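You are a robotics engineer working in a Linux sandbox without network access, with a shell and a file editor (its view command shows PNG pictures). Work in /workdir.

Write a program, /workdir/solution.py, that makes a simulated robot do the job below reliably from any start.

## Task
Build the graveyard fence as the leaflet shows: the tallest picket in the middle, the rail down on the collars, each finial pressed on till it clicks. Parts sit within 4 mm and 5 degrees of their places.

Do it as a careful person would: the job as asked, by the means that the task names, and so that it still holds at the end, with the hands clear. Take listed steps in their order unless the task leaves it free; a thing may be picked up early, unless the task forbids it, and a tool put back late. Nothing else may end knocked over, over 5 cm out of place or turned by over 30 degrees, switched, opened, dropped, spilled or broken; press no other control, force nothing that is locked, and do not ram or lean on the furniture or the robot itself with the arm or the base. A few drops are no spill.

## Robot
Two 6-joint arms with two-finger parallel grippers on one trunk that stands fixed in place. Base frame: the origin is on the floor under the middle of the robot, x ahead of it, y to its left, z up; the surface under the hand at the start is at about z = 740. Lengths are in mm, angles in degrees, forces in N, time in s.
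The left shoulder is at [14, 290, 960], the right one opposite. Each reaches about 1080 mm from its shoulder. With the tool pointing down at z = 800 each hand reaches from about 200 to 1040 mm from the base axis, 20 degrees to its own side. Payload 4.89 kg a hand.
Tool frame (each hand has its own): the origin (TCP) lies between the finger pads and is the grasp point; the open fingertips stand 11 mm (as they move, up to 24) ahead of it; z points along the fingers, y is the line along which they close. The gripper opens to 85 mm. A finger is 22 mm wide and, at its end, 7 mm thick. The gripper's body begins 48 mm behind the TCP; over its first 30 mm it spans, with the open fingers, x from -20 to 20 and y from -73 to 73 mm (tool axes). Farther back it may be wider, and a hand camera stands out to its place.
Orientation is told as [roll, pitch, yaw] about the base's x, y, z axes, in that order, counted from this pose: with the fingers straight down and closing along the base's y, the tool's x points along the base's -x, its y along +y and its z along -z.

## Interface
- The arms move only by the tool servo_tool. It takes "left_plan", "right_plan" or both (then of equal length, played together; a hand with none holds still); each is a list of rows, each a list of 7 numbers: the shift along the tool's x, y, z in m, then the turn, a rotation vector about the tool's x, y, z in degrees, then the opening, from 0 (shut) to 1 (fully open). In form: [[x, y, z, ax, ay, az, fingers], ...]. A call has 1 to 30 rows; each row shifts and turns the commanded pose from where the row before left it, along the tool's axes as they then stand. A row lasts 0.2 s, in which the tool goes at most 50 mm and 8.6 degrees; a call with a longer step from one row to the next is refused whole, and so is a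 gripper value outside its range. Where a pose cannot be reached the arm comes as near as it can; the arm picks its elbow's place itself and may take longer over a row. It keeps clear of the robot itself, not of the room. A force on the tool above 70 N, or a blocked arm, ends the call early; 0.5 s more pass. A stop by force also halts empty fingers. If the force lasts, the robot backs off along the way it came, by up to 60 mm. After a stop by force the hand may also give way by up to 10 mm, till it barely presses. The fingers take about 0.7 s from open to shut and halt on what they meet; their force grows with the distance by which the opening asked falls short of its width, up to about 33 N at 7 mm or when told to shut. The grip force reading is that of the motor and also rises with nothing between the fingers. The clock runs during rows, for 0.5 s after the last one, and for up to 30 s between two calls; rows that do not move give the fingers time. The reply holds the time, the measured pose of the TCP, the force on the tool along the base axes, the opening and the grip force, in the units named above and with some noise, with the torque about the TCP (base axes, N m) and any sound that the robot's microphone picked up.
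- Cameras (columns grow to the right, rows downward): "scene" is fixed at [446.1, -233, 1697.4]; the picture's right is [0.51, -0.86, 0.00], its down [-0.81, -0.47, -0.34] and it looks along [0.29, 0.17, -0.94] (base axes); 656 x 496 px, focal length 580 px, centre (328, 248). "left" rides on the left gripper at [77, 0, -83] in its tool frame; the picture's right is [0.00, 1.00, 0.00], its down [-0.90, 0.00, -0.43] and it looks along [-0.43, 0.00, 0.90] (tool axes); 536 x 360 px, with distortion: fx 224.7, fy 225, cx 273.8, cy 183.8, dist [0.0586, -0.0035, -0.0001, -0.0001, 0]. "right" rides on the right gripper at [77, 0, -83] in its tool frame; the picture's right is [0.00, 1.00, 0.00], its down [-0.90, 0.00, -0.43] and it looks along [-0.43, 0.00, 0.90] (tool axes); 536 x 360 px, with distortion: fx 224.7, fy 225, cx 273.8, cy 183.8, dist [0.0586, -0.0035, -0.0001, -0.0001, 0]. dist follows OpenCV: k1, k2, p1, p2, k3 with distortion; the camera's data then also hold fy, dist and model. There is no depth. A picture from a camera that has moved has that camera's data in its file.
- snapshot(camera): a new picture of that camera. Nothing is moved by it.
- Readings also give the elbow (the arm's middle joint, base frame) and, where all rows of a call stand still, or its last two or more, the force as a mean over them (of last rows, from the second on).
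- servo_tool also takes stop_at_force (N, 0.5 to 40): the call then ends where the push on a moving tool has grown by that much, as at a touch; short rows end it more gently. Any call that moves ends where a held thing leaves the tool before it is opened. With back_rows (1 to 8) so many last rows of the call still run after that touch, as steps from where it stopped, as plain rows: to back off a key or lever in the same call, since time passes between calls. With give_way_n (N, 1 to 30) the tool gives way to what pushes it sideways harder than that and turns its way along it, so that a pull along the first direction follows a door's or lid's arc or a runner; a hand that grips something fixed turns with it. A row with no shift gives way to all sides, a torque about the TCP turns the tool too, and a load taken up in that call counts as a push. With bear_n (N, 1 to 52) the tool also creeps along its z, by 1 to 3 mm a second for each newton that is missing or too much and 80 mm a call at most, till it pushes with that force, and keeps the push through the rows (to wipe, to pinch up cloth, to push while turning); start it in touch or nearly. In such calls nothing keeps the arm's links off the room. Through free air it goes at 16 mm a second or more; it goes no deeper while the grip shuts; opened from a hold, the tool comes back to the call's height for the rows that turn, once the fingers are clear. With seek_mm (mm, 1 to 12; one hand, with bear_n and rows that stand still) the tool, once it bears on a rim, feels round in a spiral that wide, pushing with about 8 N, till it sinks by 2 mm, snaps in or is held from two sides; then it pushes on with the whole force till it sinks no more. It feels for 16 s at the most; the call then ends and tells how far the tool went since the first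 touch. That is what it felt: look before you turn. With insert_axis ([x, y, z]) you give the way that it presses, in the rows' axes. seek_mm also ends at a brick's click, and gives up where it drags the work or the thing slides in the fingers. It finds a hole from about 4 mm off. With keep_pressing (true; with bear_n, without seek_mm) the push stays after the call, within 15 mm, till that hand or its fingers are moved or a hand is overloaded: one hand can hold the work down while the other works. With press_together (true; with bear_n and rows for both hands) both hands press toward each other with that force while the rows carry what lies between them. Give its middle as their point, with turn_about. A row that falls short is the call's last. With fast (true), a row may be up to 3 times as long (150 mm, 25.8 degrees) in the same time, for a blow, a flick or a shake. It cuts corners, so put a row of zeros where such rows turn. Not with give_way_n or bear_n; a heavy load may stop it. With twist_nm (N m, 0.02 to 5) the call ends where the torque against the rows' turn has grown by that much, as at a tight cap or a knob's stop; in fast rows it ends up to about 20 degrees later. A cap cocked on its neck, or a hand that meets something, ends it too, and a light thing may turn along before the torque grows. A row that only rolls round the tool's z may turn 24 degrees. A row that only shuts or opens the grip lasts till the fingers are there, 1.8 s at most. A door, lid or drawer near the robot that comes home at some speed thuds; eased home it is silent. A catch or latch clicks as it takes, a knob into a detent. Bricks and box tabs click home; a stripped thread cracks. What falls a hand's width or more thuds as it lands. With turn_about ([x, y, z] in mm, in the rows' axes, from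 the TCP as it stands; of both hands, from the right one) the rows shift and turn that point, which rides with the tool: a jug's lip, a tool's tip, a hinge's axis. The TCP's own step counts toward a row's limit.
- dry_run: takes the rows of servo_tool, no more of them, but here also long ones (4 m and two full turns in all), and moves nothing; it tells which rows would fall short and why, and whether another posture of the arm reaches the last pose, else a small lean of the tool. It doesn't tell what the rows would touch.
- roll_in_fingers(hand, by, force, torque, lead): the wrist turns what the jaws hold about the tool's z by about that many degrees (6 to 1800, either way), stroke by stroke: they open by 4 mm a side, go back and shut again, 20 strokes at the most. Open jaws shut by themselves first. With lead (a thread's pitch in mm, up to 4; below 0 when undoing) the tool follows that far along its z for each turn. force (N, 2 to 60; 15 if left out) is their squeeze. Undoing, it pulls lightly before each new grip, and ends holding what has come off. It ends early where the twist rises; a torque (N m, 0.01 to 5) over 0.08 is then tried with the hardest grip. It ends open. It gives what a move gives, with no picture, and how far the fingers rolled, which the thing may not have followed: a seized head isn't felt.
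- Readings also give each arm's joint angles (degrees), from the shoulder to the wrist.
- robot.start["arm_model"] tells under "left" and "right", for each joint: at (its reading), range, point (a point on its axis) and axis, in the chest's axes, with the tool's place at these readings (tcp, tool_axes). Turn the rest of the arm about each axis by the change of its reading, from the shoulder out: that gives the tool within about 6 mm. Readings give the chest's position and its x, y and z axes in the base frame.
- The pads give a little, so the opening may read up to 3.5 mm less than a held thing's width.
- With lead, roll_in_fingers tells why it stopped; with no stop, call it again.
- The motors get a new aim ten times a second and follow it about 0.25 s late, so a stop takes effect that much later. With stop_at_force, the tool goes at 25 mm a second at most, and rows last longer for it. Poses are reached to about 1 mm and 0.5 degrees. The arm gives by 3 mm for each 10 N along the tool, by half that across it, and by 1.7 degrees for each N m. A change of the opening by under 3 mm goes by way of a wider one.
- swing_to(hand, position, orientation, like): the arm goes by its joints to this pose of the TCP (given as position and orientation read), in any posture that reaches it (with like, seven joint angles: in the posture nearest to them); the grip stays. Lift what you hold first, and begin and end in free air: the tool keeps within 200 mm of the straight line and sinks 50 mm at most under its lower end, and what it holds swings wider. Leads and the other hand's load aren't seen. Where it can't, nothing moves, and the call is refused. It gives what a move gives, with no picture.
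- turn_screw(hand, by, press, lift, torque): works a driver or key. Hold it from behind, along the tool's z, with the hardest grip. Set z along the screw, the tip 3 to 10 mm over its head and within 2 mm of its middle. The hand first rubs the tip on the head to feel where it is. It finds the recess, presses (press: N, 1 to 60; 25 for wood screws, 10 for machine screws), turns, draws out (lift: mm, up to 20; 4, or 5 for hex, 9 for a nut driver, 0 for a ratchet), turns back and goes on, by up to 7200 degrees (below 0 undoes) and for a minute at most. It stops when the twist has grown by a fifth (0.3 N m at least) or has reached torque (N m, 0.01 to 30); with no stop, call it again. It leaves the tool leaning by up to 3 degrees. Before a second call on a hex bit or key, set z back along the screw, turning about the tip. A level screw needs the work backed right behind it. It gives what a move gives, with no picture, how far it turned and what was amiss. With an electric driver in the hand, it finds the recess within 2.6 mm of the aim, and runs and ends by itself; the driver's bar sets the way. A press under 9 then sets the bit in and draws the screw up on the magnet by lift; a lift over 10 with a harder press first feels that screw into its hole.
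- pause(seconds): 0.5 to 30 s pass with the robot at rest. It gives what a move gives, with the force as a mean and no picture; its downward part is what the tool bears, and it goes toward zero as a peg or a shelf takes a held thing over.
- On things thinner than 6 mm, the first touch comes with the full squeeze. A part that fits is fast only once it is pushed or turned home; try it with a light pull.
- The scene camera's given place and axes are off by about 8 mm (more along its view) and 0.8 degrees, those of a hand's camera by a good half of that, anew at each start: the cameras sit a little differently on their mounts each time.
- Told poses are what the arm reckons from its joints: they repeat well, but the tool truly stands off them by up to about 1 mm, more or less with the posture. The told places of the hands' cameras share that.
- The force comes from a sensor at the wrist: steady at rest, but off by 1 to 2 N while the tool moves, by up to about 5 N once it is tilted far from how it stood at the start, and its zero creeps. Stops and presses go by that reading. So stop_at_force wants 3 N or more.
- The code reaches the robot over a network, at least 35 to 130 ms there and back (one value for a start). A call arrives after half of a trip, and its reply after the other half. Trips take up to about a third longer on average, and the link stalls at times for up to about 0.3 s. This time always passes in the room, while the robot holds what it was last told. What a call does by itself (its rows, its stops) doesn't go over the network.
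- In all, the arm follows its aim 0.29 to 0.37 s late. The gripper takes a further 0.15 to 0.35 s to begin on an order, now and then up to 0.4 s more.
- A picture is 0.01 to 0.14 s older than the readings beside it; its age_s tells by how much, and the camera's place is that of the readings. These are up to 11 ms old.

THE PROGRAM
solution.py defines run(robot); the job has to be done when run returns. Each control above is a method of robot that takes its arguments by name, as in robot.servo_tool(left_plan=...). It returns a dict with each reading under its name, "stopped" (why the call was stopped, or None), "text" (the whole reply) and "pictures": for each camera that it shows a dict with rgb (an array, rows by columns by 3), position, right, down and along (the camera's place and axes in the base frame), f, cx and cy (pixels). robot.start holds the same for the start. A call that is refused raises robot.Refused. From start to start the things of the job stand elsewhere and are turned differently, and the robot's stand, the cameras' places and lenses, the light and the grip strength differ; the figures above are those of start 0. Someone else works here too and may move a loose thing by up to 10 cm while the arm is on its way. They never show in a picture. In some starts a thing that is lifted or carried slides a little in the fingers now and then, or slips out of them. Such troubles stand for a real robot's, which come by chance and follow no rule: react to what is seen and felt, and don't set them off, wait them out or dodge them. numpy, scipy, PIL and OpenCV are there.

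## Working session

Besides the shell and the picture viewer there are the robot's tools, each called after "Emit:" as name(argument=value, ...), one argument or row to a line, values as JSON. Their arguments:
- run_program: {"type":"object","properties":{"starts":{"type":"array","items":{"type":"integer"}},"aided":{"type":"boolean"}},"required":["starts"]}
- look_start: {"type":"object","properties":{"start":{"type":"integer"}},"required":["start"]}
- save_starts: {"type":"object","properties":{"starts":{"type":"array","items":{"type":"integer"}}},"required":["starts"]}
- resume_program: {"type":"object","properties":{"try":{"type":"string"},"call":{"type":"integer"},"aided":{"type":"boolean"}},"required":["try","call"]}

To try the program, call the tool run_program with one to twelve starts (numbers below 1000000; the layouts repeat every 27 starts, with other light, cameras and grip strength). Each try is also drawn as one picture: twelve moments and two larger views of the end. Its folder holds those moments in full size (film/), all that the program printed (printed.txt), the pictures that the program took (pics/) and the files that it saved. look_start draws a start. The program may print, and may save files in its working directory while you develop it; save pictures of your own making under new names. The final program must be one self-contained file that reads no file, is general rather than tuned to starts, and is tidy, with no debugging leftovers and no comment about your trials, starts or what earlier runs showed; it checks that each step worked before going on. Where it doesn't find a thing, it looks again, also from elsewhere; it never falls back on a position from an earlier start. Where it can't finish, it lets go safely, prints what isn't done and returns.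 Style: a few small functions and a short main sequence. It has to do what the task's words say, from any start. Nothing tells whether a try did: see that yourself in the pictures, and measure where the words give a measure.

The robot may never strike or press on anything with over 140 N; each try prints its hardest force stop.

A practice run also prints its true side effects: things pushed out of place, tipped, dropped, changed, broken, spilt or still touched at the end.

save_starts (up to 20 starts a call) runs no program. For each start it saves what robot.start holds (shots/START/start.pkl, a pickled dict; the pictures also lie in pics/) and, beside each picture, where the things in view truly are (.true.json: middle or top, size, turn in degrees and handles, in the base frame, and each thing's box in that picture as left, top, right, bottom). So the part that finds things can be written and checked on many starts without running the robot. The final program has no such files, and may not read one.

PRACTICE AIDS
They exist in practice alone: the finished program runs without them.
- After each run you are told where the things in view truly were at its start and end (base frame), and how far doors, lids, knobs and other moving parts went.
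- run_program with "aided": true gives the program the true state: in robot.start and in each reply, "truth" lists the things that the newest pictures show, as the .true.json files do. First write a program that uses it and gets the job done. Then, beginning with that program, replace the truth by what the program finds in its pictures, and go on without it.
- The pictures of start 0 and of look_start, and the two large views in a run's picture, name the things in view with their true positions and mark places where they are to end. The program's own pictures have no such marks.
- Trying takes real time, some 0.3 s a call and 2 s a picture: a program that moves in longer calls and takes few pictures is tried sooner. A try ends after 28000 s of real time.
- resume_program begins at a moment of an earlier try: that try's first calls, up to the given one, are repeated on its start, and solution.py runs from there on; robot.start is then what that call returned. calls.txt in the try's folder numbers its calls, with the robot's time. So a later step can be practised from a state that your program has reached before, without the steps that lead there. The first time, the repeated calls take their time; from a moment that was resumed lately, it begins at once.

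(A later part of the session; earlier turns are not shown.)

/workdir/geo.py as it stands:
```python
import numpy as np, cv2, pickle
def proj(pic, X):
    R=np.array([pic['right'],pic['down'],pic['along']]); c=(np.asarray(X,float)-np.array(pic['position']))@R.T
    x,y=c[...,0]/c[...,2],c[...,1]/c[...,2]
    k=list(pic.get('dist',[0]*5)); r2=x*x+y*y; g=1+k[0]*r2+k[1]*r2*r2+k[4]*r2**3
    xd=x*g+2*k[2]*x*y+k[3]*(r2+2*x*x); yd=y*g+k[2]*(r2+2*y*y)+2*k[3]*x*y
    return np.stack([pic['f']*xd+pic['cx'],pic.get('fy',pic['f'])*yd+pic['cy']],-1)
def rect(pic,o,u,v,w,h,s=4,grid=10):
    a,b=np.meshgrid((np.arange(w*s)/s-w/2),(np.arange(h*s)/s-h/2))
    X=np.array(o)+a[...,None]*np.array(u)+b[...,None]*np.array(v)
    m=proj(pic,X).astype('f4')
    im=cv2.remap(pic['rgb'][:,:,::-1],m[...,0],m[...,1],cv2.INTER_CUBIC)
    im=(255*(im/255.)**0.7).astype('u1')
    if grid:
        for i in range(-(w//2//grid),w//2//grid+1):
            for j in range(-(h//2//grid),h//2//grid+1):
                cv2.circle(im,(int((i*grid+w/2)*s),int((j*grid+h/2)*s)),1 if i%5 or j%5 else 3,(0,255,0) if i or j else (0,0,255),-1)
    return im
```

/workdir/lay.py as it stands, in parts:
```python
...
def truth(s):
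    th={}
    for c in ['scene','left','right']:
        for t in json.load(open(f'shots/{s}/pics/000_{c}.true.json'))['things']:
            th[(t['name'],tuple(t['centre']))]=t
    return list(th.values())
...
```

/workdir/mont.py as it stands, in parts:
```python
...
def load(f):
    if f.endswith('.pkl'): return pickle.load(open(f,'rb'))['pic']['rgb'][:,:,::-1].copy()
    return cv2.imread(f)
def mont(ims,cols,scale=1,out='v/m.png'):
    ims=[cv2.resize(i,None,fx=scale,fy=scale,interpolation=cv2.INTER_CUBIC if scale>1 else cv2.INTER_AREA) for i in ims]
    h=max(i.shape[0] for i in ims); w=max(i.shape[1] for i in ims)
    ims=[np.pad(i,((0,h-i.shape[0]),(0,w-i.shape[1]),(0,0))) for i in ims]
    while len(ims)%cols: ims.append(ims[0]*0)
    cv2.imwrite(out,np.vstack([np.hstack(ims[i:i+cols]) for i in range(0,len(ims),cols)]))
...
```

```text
left [781. -46. 937.] [-28. 748. 208.  -2.  14.  83.] [0.3 0.2]
left [753. -40. 896.] [-29. 623.  85. -31.  16.  24.] [0.2 0.4]
right [809. -39. 991.] [ 18. 732. 274.   1.   0. -18.] [0.4 0.3]
right [782. -34. 936.] [ 23. 702. 205.  -3. -14. -78.] [0.7 0.3]
right [781. -44. 936.] [ 15. 651. 191. -11.   9.  39.] [0.3 0.1]
right [754. -39. 896.] [ 23. 577.  83. -32. -13. -19.] [0.4 0.3]

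start 18: the program ran to its end; ended at 57 s after 33 calls; force stops 0; side effects: none; picture: runs/007_start18/film.png
truly, at the start (base frame, mm): fence sill middle [869.0, -101.0, 760.0], turned -99.0 degrees; short picket middle [630.0, 145.0, 765.0], turned -90.0 degrees; medium picket middle [643.0, 45.0, 765.0], turned -90.0 degrees; tall picket middle [655.0, 195.0, 765.0], turned -90.0 degrees; medium picket middle [643.0, 95.0, 765.0], turned -90.0 degrees; short picket middle [630.0, -5.0, 765.0], turned -90.0 degrees; fence rail middle [526.0, -216.0, 752.0], turned -90.0 degrees; finial middle [669.0, -297.0, 777.0], turned -112.0 degrees; finial middle [582.0, -319.0, 777.0], turned -14.0 degrees; finial middle [515.0, -7.0, 768.0], turned -19.0 degrees; finial middle [745.0, -216.0, 777.0], turned 50.0 degrees; finial middle [671.0, -206.0, 777.0], turned 44.0 degrees; blue jeans middle [720.0, 378.0, 804.0], its own corners (two of the hem, then the upper outer ends) [[676.0, 293.0, 807.0], [652.0, 315.0, 808.0], [815.0, 360.0, 812.0], [813.0, 347.0, 819.0]], the middle of its top edge [821.0, 469.0, 809.0], 25% lying open; folded blue jeans middle [711.0, 379.0, 779.0], turned -89.0 degrees; folded blue jeans middle [717.0, 389.0, 753.0], turned -91.0 degrees; orange t-shirt middle [701.0, -522.0, 793.0], its own corners (two of the hem, then the upper outer ends) [[822.0, -501.0, 795.0], [818.0, -566.0, 790.0], [731.0, -593.0, 791.0], [736.0, -450.0, 793.0]], the middle of its top edge [827.0, -522.0, 789.0], 27% lying open
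truly, at the end (base frame, mm): fence sill middle [869.0, -101.0, 760.0], turned -99.0 degrees; short picket middle [630.0, 145.0, 765.0], turned -90.0 degrees; medium picket middle [643.0, 45.0, 765.0], turned -90.0 degrees; tall picket middle [655.0, 195.0, 765.0], turned -90.0 degrees; medium picket middle [643.0, 95.0, 765.0], turned -90.0 degrees; short picket middle [630.0, -5.0, 765.0], turned -90.0 degrees; fence rail middle [526.0, -216.0, 752.0], turned -90.0 degrees; finial middle [669.0, -297.0, 777.0], turned -112.0 degrees; finial middle [582.0, -319.0, 777.0], turned -14.0 degrees; finial middle [515.0, -7.0, 768.0], turned -19.0 degrees; finial middle [745.0, -216.0, 777.0], turned 50.0 degrees; finial middle [671.0, -206.0, 777.0], turned 44.0 degrees; orange t-shirt middle [701.0, -522.0, 793.0], its own corners (two of the hem, then the upper outer ends) [[822.0, -501.0, 795.0], [818.0, -566.0, 790.0], [731.0, -593.0, 791.0], [736.0, -450.0, 793.0]], the middle of its top edge [827.0, -522.0, 789.0], 27% lying open
left [ 835. -101.  991.] [-28. 773. 240. -14.   7.  27.] [0.9 0.2]
left [860. -88. 936.] [-22. 770. 179. -16. -10. -32.] [1.  0.3]
left [ 668. -229. 1037.] [-49. 764. 241.  -8.  42.  78.] [1.  0.2]
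left [ 839. -101.  898.] [-30. 729.  86. -31.  16.  25.] [1.2 0.5]
right [ 879. -101.  993.] [ 13. 754. 268.  -4.  -1. -13.] [1.3 0.4]
right [866. -96. 936.] [ 17. 746. 203.  -5. -14. -71.] [0.7 0.4]
right [ 866. -106.  936.] [  9. 705. 193. -10.  10.  45.] [0.5 0.6]
right [ 838. -101.  897.] [ 16. 620.  81. -34.  -9. -13.] [0.2 0.5]

start 21: the program ran to its end; ended at 58 s after 33 calls; force stops 0; side effects: none; picture: runs/007_start21/film.png
truly, at the start (base frame, mm): fence sill middle [759.0, 70.0, 760.0], turned 99.0 degrees; short picket middle [531.0, 206.0, 765.0], turned -91.0 degrees; medium picket middle [542.0, 105.0, 765.0], turned -91.0 degrees; tall picket middle [556.0, 255.0, 765.0], turned -91.0 degrees; medium picket middle [543.0, 155.0, 765.0], turned -91.0 degrees; short picket middle [529.0, 56.0, 765.0], turned -91.0 degrees; fence rail middle [615.0, -149.0, 764.0], turned -91.0 degrees; finial middle [480.0, -126.0, 777.0], turned 157.0 degrees; finial middle [517.0, -305.0, 777.0], turned -56.0 degrees; finial middle [453.0, -258.0, 777.0], turned -108.0 degrees; finial middle [663.0, -223.0, 777.0], turned 2.0 degrees; finial middle [569.0, -70.0, 777.0], turned 89.0 degrees; orange t-shirt middle [602.0, -471.0, 793.0], its own corners (two of the hem, then the upper outer ends) [[722.0, -451.0, 795.0], [718.0, -516.0, 790.0], [631.0, -542.0, 791.0], [636.0, -400.0, 793.0]], the middle of its top edge [727.0, -472.0, 789.0], 27% lying open; blue jeans middle [620.0, 429.0, 804.0], its own corners (two of the hem, then the upper outer ends) [[576.0, 343.0, 807.0], [552.0, 365.0, 808.0], [715.0, 410.0, 812.0], [713.0, 397.0, 819.0]], the middle of its top edge [721.0, 519.0, 809.0], 25% lying open; folded orange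 t-shirt middle [611.0, -478.0, 771.0], turned -89.0 degrees; folded blue jeans middle [611.0, 429.0, 779.0], turned -89.0 degrees
truly, at the end (base frame, mm): fence sill middle [759.0, 70.0, 760.0], turned 99.0 degrees; short picket middle [531.0, 206.0, 765.0], turned -91.0 degrees; medium picket middle [542.0, 105.0, 765.0], turned -91.0 degrees; tall picket middle [556.0, 255.0, 765.0], turned -91.0 degrees; medium picket middle [543.0, 155.0, 765.0], turned -91.0 degrees; short picket middle [529.0, 56.0, 765.0], turned -91.0 degrees; fence rail middle [615.0, -149.0, 764.0], turned -91.0 degrees; finial middle [480.0, -126.0, 777.0], turned 157.0 degrees; finial middle [517.0, -305.0, 777.0], turned -56.0 degrees; finial middle [453.0, -258.0, 777.0], turned -108.0 degrees; finial middle [663.0, -223.0, 777.0], turned 2.0 degrees; finial middle [569.0, -70.0, 777.0], turned 89.0 degrees; orange t-shirt middle [602.0, -471.0, 793.0], its own corners (two of the hem, then the upper outer ends) [[722.0, -451.0, 795.0], [718.0, -516.0, 790.0], [631.0, -542.0, 791.0], [636.0, -400.0, 793.0]], the middle of its top edge [727.0, -472.0, 789.0], 27% lying open; blue jeans middle [620.0, 429.0, 804.0], its own corners (two of the hem, then the upper outer ends) [[576.0, 343.0, 807.0], [552.0, 365.0, 808.0], [715.0, 410.0, 812.0], [713.0, 397.0, 819.0]], the middle of its top edge [721.0, 519.0, 809.0], 25% lying open; folded blue jeans middle [611.0, 429.0, 779.0], turned -89.0 degrees; folded orange t-shirt middle [611.0, -478.0, 771.0], turned -89.0 degrees
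left [783.  69. 992.] [-16. 695. 275.   0.  -0.  16.] [1.1 0.4]
left [755.  74. 937.] [-13. 613. 192. -11. -10. -41.] [0.7 0.3]
left [756.  65. 937.] [-22. 664. 205.  -3.  14.  76.] [0.8 0.5]
left [728.  69. 897.] [-21. 538.  83. -33.  12.  18.] [0.5 0.3]
right [783.  70. 992.] [ 25. 765. 275.   0.   0. -25.] [0.8 0.3]
right [756.  75. 937.] [ 30. 746. 209.  -1. -14. -85.] [0.6 0.2]
right [755.  65. 937.] [ 24. 682. 190. -12.   7.  30.] [0.7 0.4]
right [728.  70. 897.] [ 32. 624.  86. -30. -17. -27.] [0.2 0.3]
```

```bash
cd /workdir
cat > col.py <<'E'
import pickle,glob,numpy as np,cv2
from geo import proj; from lay import truth; from mont import mont
np.set_printoptions(precision=2,suppress=True,linewidth=200)
ims=[]
for s in (1,2,3,5,7,13,15,17,18,21):
    V=pickle.load(open(f'runs/007_start{s}/views.pkl','rb')); th=truth(s)
    for side,k in (('left',0),('right',8)):
        v=V[k]; im=v['pic']['rgb'].astype('f4')
        vv=[x for x in V if x['side']==side]
        def col(v,X):
            p=proj(v['pic'],np.array(X,float)).reshape(-1,2); p=p[(p[:,0]>2)&(p[:,0]<533)&(p[:,1]>2)&(p[:,1]<215)].round().astype(int)
            return np.median(v['pic']['rgb'][p[:,1],p[:,0]],0) if len(p) else np.full(3,np.nan)
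        g=lambda n:[np.array(t['centre']) for t in th if n in t['name']]
        pk=np.mean(g('picket'),0); sill=g('sill')[0]
        board=[pk+(x,y,-16) for x in range(-60,60,10) for y in range(-400,-150,10)]
        table=[(x,y,740) for x in np.arange(pk[0]+130,pk[0]+200,10) for y in range(-300,300,10) if abs(y-sill[1])>200]
        f=lambda c:'(%3.0f %.2f %.2f)'%(c.mean(),np.log(c[0]/c[1]),np.log(c[1]/c[2]))
        print(s,side,'board',f(col(v,board)),'table',f(col(v,table)),'fin',f(col(v,g('finial'))),'rail',f(col(v,[g('rail')[0]+(0,y,5) for y in (-33,33,99,-99)])),'pick',f(col(v,[p-(30,0,0) for p in g('picket')])),'sill',*[f(col(x,[sill+(dx,y,20) for y in (-33,33) for dx in (-20,20)])) for x in vv[-4::3]], 'fing',[int(x['pic']['rgb'][330:350,90:110].mean()) for x in vv[::2]])
    ims+= [V[0]['pic']['rgb'][:,:,::-1],V[7]['pic']['rgb'][:,:,::-1]]
mont(ims,4,0.8)
E
python3 col.py 2>/dev/null
```

```text
1 left board (162 0.08 0.18) table (127 0.11 0.29) fin ( 43 0.34 1.02) rail ( 79 0.48 0.30) pick ( 34 0.06 0.03) sill ( 71 0.03 0.08) ( 88 0.02 0.08) fing [18, 19, 16]
1 right board (133 0.03 0.15) table (110 0.06 0.17) fin ( 57 0.25 0.79) rail ( 60 0.46 0.23) pick ( 43 0.00 -0.02) sill ( 85 -0.02 0.01) ( 81 -0.03 0.04) fing [17, 13, 22, 17]
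2 left board (156 0.02 0.19) table (nan nan nan) fin ( 63 0.24 0.96) rail ( 75 0.43 0.33) pick ( 46 -0.06 0.04) sill ( 78 -0.03 0.07) ( 88 -0.04 0.08) fing [18, 25, 26]
2 right board (166 0.04 0.22) table (nan nan nan) fin ( 70 0.26 0.93) rail ( 80 0.43 0.36) pick ( 59 0.00 0.07) sill ( 82 0.00 0.11) ( 84 -0.02 0.11) fing [15, 21, 22, 20]
3 left board (187 0.02 0.14) table (nan nan nan) fin ( 96 0.23 0.79) rail (147 0.16 0.17) pick ( 70 -0.01 -0.03) sill (120 -0.05 0.03) (111 -0.05 0.03) fing [23, 30, 38]
3 right board (190 0.05 0.14) table (nan nan nan) fin ( 94 0.25 0.82) rail (105 0.45 0.27) pick ( 52 0.04 0.02) sill (101 -0.02 0.04) (125 -0.02 0.03) fing [26, 36, 24, 42]
5 left board (161 0.04 0.16) table (nan nan nan) fin ( 84 0.23 0.82) rail ( 76 0.47 0.31) pick ( 43 0.00 0.00) sill ( 70 -0.02 0.06) ( 98 -0.03 0.07) fing [16, 25, 22]
5 right board (162 0.02 0.14) table (nan nan nan) fin ( 74 0.26 0.85) rail ( 78 0.38 0.24) pick ( 52 0.00 -0.06) sill ( 95 -0.04 0.03) ( 99 -0.05 0.04) fing [17, 17, 22, 22]
7 left board (141 0.04 0.16) table (nan nan nan) fin (nan nan nan) rail ( 70 0.45 0.29) pick ( 29 0.03 0.11) sill ( 80 0.00 0.03) ( 70 -0.01 0.04) fing [16, 21, 16]
7 right board (160 0.06 0.16) table (nan nan nan) fin ( 75 0.29 0.87) rail ( 78 0.48 0.26) pick ( 42 0.02 0.02) sill ( 82 0.01 0.06) ( 88 0.01 0.06) fing [16, 16, 23, 19]
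13 left board (170 0.07 0.17) table (nan nan nan) fin ( 72 0.28 0.87) rail ( 82 0.50 0.32) pick ( 50 0.06 0.02) sill ( 89 0.02 0.06) ( 77 0.03 0.06) fing [21, 23, 30]
13 right board (143 0.04 0.15) table (nan nan nan) fin ( 64 0.26 0.84) rail ( 70 0.44 0.29) pick ( 43 0.05 0.02) sill ( 88 -0.03 0.05) ( 73 -0.02 0.06) fing [19, 21, 22, 24]
15 left board (127 0.06 0.18) table (nan nan nan) fin ( 62 0.20 0.55) rail (nan nan nan) pick ( 84 0.08 0.18) sill ( 69 0.00 0.07) ( 69 0.01 0.08) fing [16, 35, 35]
15 right board (152 0.07 0.19) table (nan nan nan) fin ( 53 0.30 0.92) rail (nan nan nan) pick ( 36 0.05 0.06) sill ( 84 0.02 0.07) ( 79 0.02 0.07) fing [19, 17, 22, 19]
17 left board (209 0.09 0.20) table (nan nan nan) fin ( 94 0.32 0.85) rail (101 0.50 0.34) pick ( 62 0.08 0.05) sill (104 0.04 0.10) (102 0.04 0.10) fing [25, 28, 35]
17 right board (193 0.03 0.15) table (nan nan nan) fin ( 93 0.24 0.80) rail ( 95 0.45 0.27) pick ( 42 0.02 0.07) sill (105 -0.02 0.05) (112 -0.02 0.06) fing [24, 26, 30, 23]
18 left board (174 0.02 0.15) table (nan nan nan) fin ( 75 0.23 0.78) rail ( 85 0.38 0.26) pick ( 45 0.00 0.07) sill ( 80 -0.05 0.04) ( 71 -0.05 0.02) fing [17, 26, 55]
18 right board (154 0.04 0.17) table (nan nan nan) fin ( 71 0.26 0.85) rail ( 76 0.46 0.26) pick ( 42 -0.02 0.00) sill ( 82 -0.01 0.06) ( 87 -0.04 0.05) fing [17, 17, 19, 15]
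21 left board (189 0.01 0.14) table (155 0.03 0.19) fin ( 91 0.22 0.79) rail ( 89 0.45 0.29) pick ( 59 -0.02 -0.03) sill ( 78 -0.07 0.03) (104 -0.05 0.02) fing [18, 15, 31]
21 right board (192 -0.01 0.14) table (165 0.02 0.20) fin ( 87 0.21 0.82) rail ( 97 0.38 0.25) pick ( 69 -0.04 -0.01) sill ( 99 -0.07 0.03) (101 -0.08 0.05) fing [22, 20, 24, 25]
```

View /workdir/v/m.png

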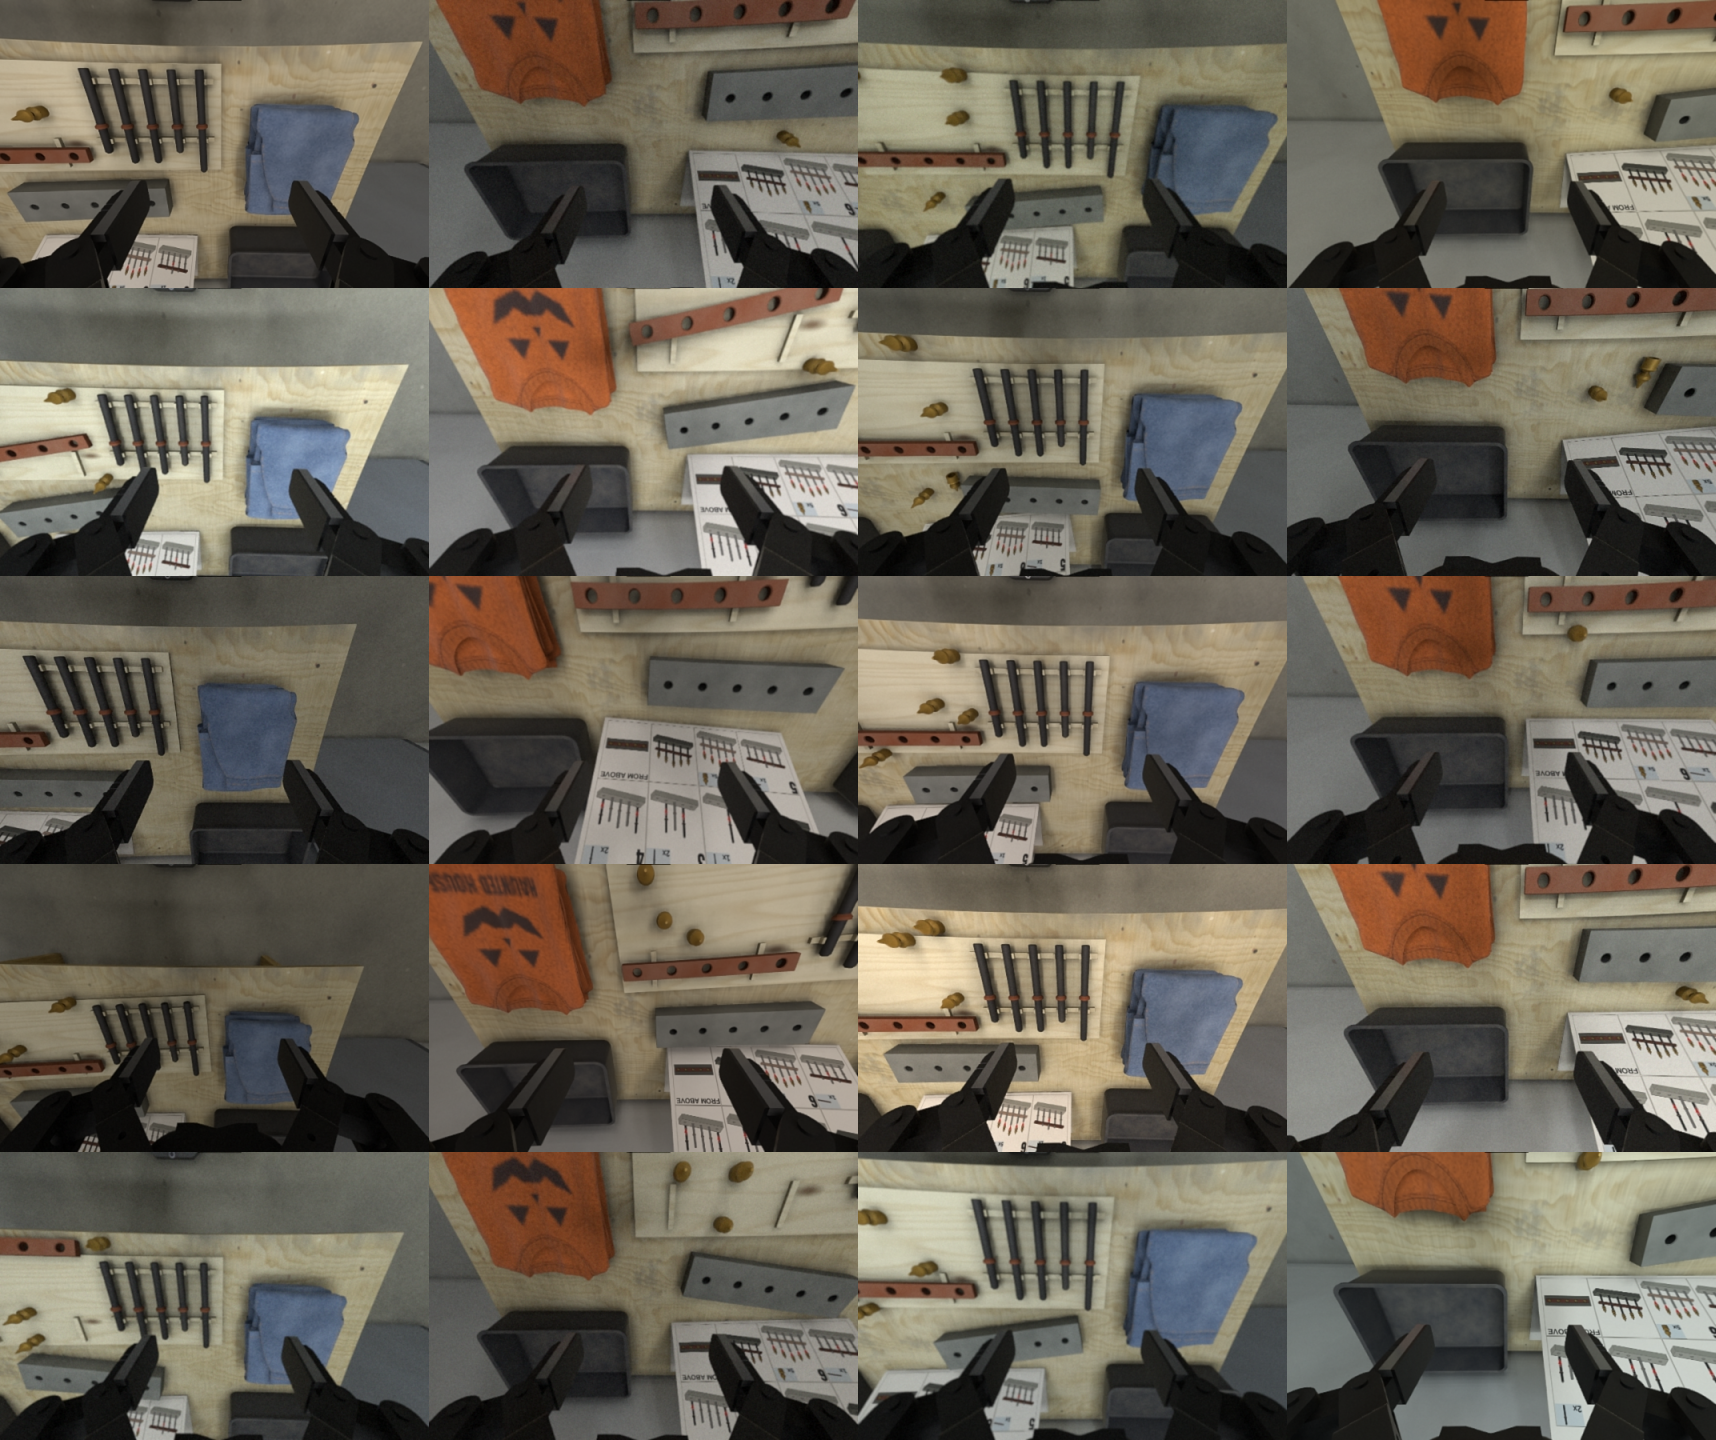

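```bash
cd /workdir && ls && cat src/a_head.py && cat src/b_arm.py
```

```text
base.py
col.py
collect.py
geo.py
kin.py
lay.py
mont.py
pics
runs
shots
solution.py
src
start0
v
"""Builds the graveyard fence: pickets into the sill, the rail over them, the finials on top.

Lengths are in mm and angles in degrees. Poses are 4 x 4 matrices in the base frame. The hand
cameras are calibrated on the sill; every part is then located by fitting its outline to the
pictures, on the table and again in the fingers.
"""
from dataclasses import dataclass, field
from itertools import product

import cv2
import numpy as np
from scipy.spatial.transform import Rotation

TABLE_Z = 740.0
SILL = (340.0, 89.0, 40.0)
RAIL = (320.0, 32.0, 14.0)
PITCH = 66.0
HOLE_DEPTH = 31.5
PICKET_LENGTH = {"tall picket": 215.0, "medium picket": 190.0, "short picket": 165.0}
PICKET_FOR_HOLE = {0: "tall picket", -1: "medium picket", 1: "medium picket",
                   -2: "short picket", 2: "short picket"}
COLLAR_TOP = 108.5
SOCKET_DEPTH = 15.5
FULL_OPENING = 85.0
UP = np.array([0.0, 0.0, 1.0])
POINT_DOWN = np.diag([-1.0, 1.0, -1.0, 1.0])


class Setback(Exception):
    """A step did not work out; it may be tried again after a new look."""


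# ---------------------------------------------------------------- geometry

def shift(x=0.0, y=0.0, z=0.0):
    pose = np.eye(4)
    pose[:3, 3] = x, y, z
    return pose


def turn(axes, *degrees):
    pose = np.eye(4)
    pose[:3, :3] = Rotation.from_euler(axes, np.squeeze(degrees), degrees=True).as_matrix()
    return pose


def nudge(step):
    """The pose for a shift and a rotation vector, given as six numbers."""
    pose = shift(*step[:3])
    pose[:3, :3] = Rotation.from_rotvec(step[3:], degrees=True).as_matrix()
    return pose


def gap(start, end):
    """The six numbers that nudge one pose into another, along the first one's axes."""
    between = inverse(start) @ end
    return np.r_[between[:3, 3], Rotation.from_matrix(between[:3, :3]).as_rotvec(degrees=True)]


def apart(start, end):
    """Distance and angle between two poses."""
    step = gap(start, end)
    return np.linalg.norm(step[:3]), np.linalg.norm(step[3:])


def inverse(pose):
    return np.linalg.inv(pose)


def carry(pose, points):
    return np.asarray(points, float) @ pose[:3, :3].T + pose[:3, 3]


def raised(pose, height):
    return shift(z=height) @ pose


def heading(vector):
    return np.degrees(np.arctan2(vector[1], vector[0]))


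def box(x, y, z):
    return np.array(list(product(x, y, z)), float)


def lathe(*profile, sides=32):
    """Corners of a round body about the z axis, from (height, radius) pairs."""
    angle = np.linspace(0, 2 * np.pi, sides, endpoint=False)
    return np.vstack([np.c_[r * np.cos(angle), r * np.sin(angle), np.full(sides, h)]
                      for h, r in profile])


# ---------------------------------------------------------------- arms

def hand_boxes(width):
    """Convex blocks that enclose the fingers and the palm at an opening, in the tool frame."""
    half = width / 2
    tip = np.sqrt(57.0 ** 2 - (half - 5) ** 2) - 32.5
    finger = [box((-11, 11), (half, half + 7), (tip - 7, tip)),
              box((-11, 11), (half, half + 14), (tip - 42, tip - 7)),
              np.vstack([box((-14, 14), (half + 1, half + 27), (tip - 46,)),
                         box((-14, 14), (half + 1, half + 14), (tip - 40,)),
                         box((-20, 20), (8, 68), (-78, -62))])]
    return finger + [block * (1, -1, 1) for block in finger] + [box((-20, 20), (-30, 30), (-78, -48))]


def hand_points(width):
    """Points all over the hand, its camera and the last wrist link, in the tool frame."""
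    blocks = hand_boxes(width) + [box((61, 96), (-14, 14), (-113, -78)),
                                  box((38, 61), (-6, 6), (-122, -98)),
                                  box((-56, -32), (-16, 16), (-120, -78))]
    share = np.linspace(0, 1, 5)[:, None, None, None]
    points = np.vstack([(share * b[:, None] + (1 - share) * b).reshape(-1, 3) for b in blocks])
    wrist = lathe(*[(z, 41) for z in range(-80, -300, -25)], sides=14)
    return np.vstack([np.unique(points.round(1), axis=0), wrist])


class Arm:
    """One arm with its gripper and hand camera.

    A posture is (swing of the arm's plane, the wrist's distance and height in that plane,
    the three wrist angles)."""

    def __init__(self, robot, side):
        self.robot, self.side, self.reply = robot, side, robot.start
        model = robot.start["arm_model"][side]
        point, axis, tcp = (np.array(model[key]) for key in ("point", "axis", "tcp"))
        self.base = point[0] + robot.start["chest position"]
        self.span = sum(np.linalg.norm(np.cross(point[j] - point[i], axis[1]))
                        for i, j in ((1, 3), (3, 4)))
        self.offset = (tcp - point[0]) @ axis[1]
        self.wrist_link = abs((point[6] - point[5]) @ axis[5])
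        self.hand_length = (tcp - point[5]) @ model["tool_axes"][2]
        picture = robot.start["pictures"][side]
        camera = shift(*picture["position"])
        camera[:3, :3] = np.transpose([picture["right"], picture["down"], picture["along"]])
        self.mount = inverse(self.pose) @ camera @ turn("z", 0)
        self.told_mount = self.mount
        self.opening = FULL_OPENING
        self.load = self.hold = None
        self.heard = ""

    def reading(self, name):
        return self.reply[f"{self.side}_{name}"]

    @property
    def pose(self):
        return shift(*self.reading("position")) @ turn("xyz", *self.reading("orientation")) @ POINT_DOWN

    def posture(self, pose):
        wrist = pose[:3, 3] - self.hand_length * pose[:3, 2] - self.base
        out = np.sqrt(max(wrist[0] ** 2 + wrist[1] ** 2 - self.offset ** 2, 1.0))
        swing = heading(wrist) - np.degrees(np.arctan2(self.offset, out))
        rest = (turn("z", -swing) @ pose @ POINT_DOWN)[:3, :3]
        pitch = np.arctan2(rest[0, 2], rest[2, 2])
        angles = np.degrees([pitch, -np.arcsin(np.clip(rest[1, 2], -1, 1)), np.arctan2(rest[1, 0], rest[1, 1])])
        return np.r_[swing, out - self.wrist_link * np.cos(pitch), wrist[2] + self.wrist_link * np.sin(pitch), angles]

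    def joints(self, posture):
        """Frames of the wrist's first joint, of the wrist's middle and of the tool."""
        swing, out, height, pitch, roll, spin = posture
        first = shift(*self.base) @ turn("z", swing) @ shift(out, self.offset, height) @ turn("y", pitch)
        middle = first @ shift(x=self.wrist_link) @ turn("XZ", roll, spin)
        return first, middle, middle @ shift(z=-self.hand_length) @ POINT_DOWN

    def strain(self, *poses):
        """How awkward the worst of these poses is: 0 if easy, infinite if out of reach."""
        worst = 0.0
        for pose in poses:
            _, out, height, pitch, roll, spin = self.posture(pose)
            slack = self.span - np.hypot(out, height)
            if slack < 3 or out < 200 or not -100 < pitch < 65 or abs(roll) > 60 or abs(spin) > 165:
                return np.inf
            worst = max(worst, 2 * np.exp(-slack / 12) + (roll / 60) ** 2 + (spin / 150) ** 2)
        return worst

    def send(self, rows, **options):
        rows = [[*map(float, row), self.opening / FULL_OPENING] for row in rows]
        self.reply = self.robot.servo_tool(**{self.side + "_plan": rows}, **options)
        self.heard += self.reply.get("heard") or ""
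        return self.reply["stopped"]

    def follow(self, *poses, step=40.0, **options):
        """Moves along straight lines through the poses; tells whether a touch ended the move."""
        rows = []
        for start, end in zip((self.pose, *poses), poses):
            whole = gap(start, end)
            count = int(max(np.linalg.norm(whole[:3]) / step, np.linalg.norm(whole[3:]) / 8)) + 1
            for done in range(count):
                along = nudge(whole * done / count)[:3, :3].T @ whole[:3]
                rows.append(np.r_[along / 1000, whole[3:]] / count)
        rows.append(np.zeros(6))
        for first in range(0, len(rows), 30):
            stopped = self.send(rows[first:first + 30], **options)
            if stopped and "as was asked" in stopped:
                return True
            if stopped:
                raise Setback(stopped)
        return False

    def settle(self, pose):
        """Goes to a pose nearby and corrects what is left."""
        for _ in range(3):
            distance, angle = apart(self.pose, pose)
            if distance < 0.5 and angle < 0.3:
                return
            self.follow(pose, step=15)
        if max(apart(self.pose, pose)) > 3:
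            raise Setback(f"the {self.side} arm falls short")

    def grip(self, width):
        self.opening = width
        self.send([np.zeros(6)])
        return self.reading("grip_width")
```

```bash
cd /workdir && cat collect.py && cat lay.py mont.py geo.py && ls runs shots | head -80
```

```text
import pickle
def sweep(arm, goal):
    a, b = arm.posture(arm.pose), arm.posture(goal)
    d, t = apart(arm.pose, goal)
    n = int(max(d / 35, np.abs(a - b)[3:].max() / 6)) + 2
    arm.follow(*[arm.joints(a + (b - a) * k)[2] for k in np.linspace(0, 1, n)[1:]], step=49)
def snap(arm, name, out):
    r = arm.robot.snapshot(camera=arm.side)
    out.append(dict(name=name, side=arm.side, pic=dict(r['pictures'][arm.side]), T=arm.pose, w=arm.reading('grip_width'), truth=r.get('truth'), mount=arm.mount))
    return r
def viewpoint(arm, target, distance, azimuth, slope):
    for s in range(slope, 75, 4):
        cam = shift(*target) @ turn('z', azimuth) @ turn('y', -s) @ shift(z=distance) @ turn('y', -15) @ turn('z', 90) @ turn('y', 180) @ turn('z',180)
        T = cam @ inverse(arm.mount)
        if arm.strain(T) < 1.5: return T
    return viewpoint(arm, target, distance + 40, azimuth * 0.9, slope)
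def run(robot):
    out = []
    arms = [Arm(robot, 'left'), Arm(robot, 'right')]
    things = lambda r: r['truth'] if isinstance(r['truth'], list) else r['truth']['things']
    sill = [t for t in things(robot.start) if 'sill' in t['name']]
    park = lambda arm: shift(380, np.sign(arm.base[1]) * 520, 1100) @ POINT_DOWN
    sweep(arms[1], park(arms[1]))
    for arm, spots in zip(arms, [[(540, 230), (780, 230)], [(540, -400), (780, -350), (540, -80), (760, -60)]]):
        for x, y in spots:
            sweep(arm, shift(x, y, 1040) @ turn('y', 0 if x < 700 else -5) @ POINT_DOWN); r = snap(arm, 'survey', out)
            sill += [t for t in things(r) if 'sill' in t['name']]
        c = np.array(sill[-1]['centre']) + (0, 0, 20)
        for d, az, sl in [(300, 0, 10), (240, -55, 25), (240, 55, 25), (200, 0, 45)]:
            T = viewpoint(arm, c, d, az, sl); sweep(arm, T); snap(arm, 'sill', out)
            print(arm.side, T[:3, 3].round(), arm.posture(T).round(), np.round(apart(arm.pose, T), 1))
        sweep(arm, raised(arm.pose @ shift(z=-60), 80)); sweep(arm, park(arm))
    pickle.dump(out, open('views.pkl', 'wb'))
import pickle, cv2, numpy as np, json
def truth(s):
    th={}
    for c in ['scene','left','right']:
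        for t in json.load(open(f'shots/{s}/pics/000_{c}.true.json'))['things']:
            th[(t['name'],tuple(t['centre']))]=t
    return list(th.values())
if __name__=='__main__':
  for s in range(27):
    th=truth(s)
    f=lambda t:'(%d,%d,%d y%d t%d)'%(*t['centre'],t['yaw'],t['tilt'])
    print(s,'sill',*[f(t) for t in th if 'sill' in t['name']],'rail',*[f(t) for t in th if 'rail' in t['name']], 'board',*[f(t)+str(t['size']) for t in th if 'board' in t['name']])
    print('   P',*[t['name'][0]+f(t) for t in sorted(th,key=lambda t:-t['centre'][1]) if 'picket' in t['name']])
    print('   F',*[f(t) for t in th if 'finial' in t['name']])
import sys,cv2,pickle,numpy as np
def load(f):
    if f.endswith('.pkl'): return pickle.load(open(f,'rb'))['pic']['rgb'][:,:,::-1].copy()
    return cv2.imread(f)
def mont(ims,cols,scale=1,out='v/m.png'):
    ims=[cv2.resize(i,None,fx=scale,fy=scale,interpolation=cv2.INTER_CUBIC if scale>1 else cv2.INTER_AREA) for i in ims]
    h=max(i.shape[0] for i in ims); w=max(i.shape[1] for i in ims)
    ims=[np.pad(i,((0,h-i.shape[0]),(0,w-i.shape[1]),(0,0))) for i in ims]
    while len(ims)%cols: ims.append(ims[0]*0)
    cv2.imwrite(out,np.vstack([np.hstack(ims[i:i+cols]) for i in range(0,len(ims),cols)]))
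if __name__=='__main__':
    mont([load(f) for f in sys.argv[3:]],int(sys.argv[1]),float(sys.argv[2]))
import numpy as np, cv2, pickle
def proj(pic, X):
    R=np.array([pic['right'],pic['down'],pic['along']]); c=(np.asarray(X,float)-np.array(pic['position']))@R.T
    x,y=c[...,0]/c[...,2],c[...,1]/c[...,2]
    k=list(pic.get('dist',[0]*5)); r2=x*x+y*y; g=1+k[0]*r2+k[1]*r2*r2+k[4]*r2**3
    xd=x*g+2*k[2]*x*y+k[3]*(r2+2*x*x); yd=y*g+k[2]*(r2+2*y*y)+2*k[3]*x*y
    return np.stack([pic['f']*xd+pic['cx'],pic.get('fy',pic['f'])*yd+pic['cy']],-1)
def rect(pic,o,u,v,w,h,s=4,grid=10):
    a,b=np.meshgrid((np.arange(w*s)/s-w/2),(np.arange(h*s)/s-h/2))
    X=np.array(o)+a[...,None]*np.array(u)+b[...,None]*np.array(v)
    m=proj(pic,X).astype('f4')
    im=cv2.remap(pic['rgb'][:,:,::-1],m[...,0],m[...,1],cv2.INTER_CUBIC)
    im=(255*(im/255.)**0.7).astype('u1')
    if grid:
        for i in range(-(w//2//grid),w//2//grid+1):
            for j in range(-(h//2//grid),h//2//grid+1):
                cv2.circle(im,(int((i*grid+w/2)*s),int((j*grid+h/2)*s)),1 if i%5 or j%5 else 3,(0,255,0) if i or j else (0,0,255),-1)
    return im
runs:
003_start0
004_start9
005_start9
006_start9
007_start1
007_start10
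007_start12
007_start13
007_start15
007_start17
007_start18
007_start2
007_start21
007_start3
007_start5
007_start7

shots:
0
1
10
11
12
13
14
15
16
17
18
19
2
20
21
22
23
24
25
26
3
4
5
6
7
8
9
```

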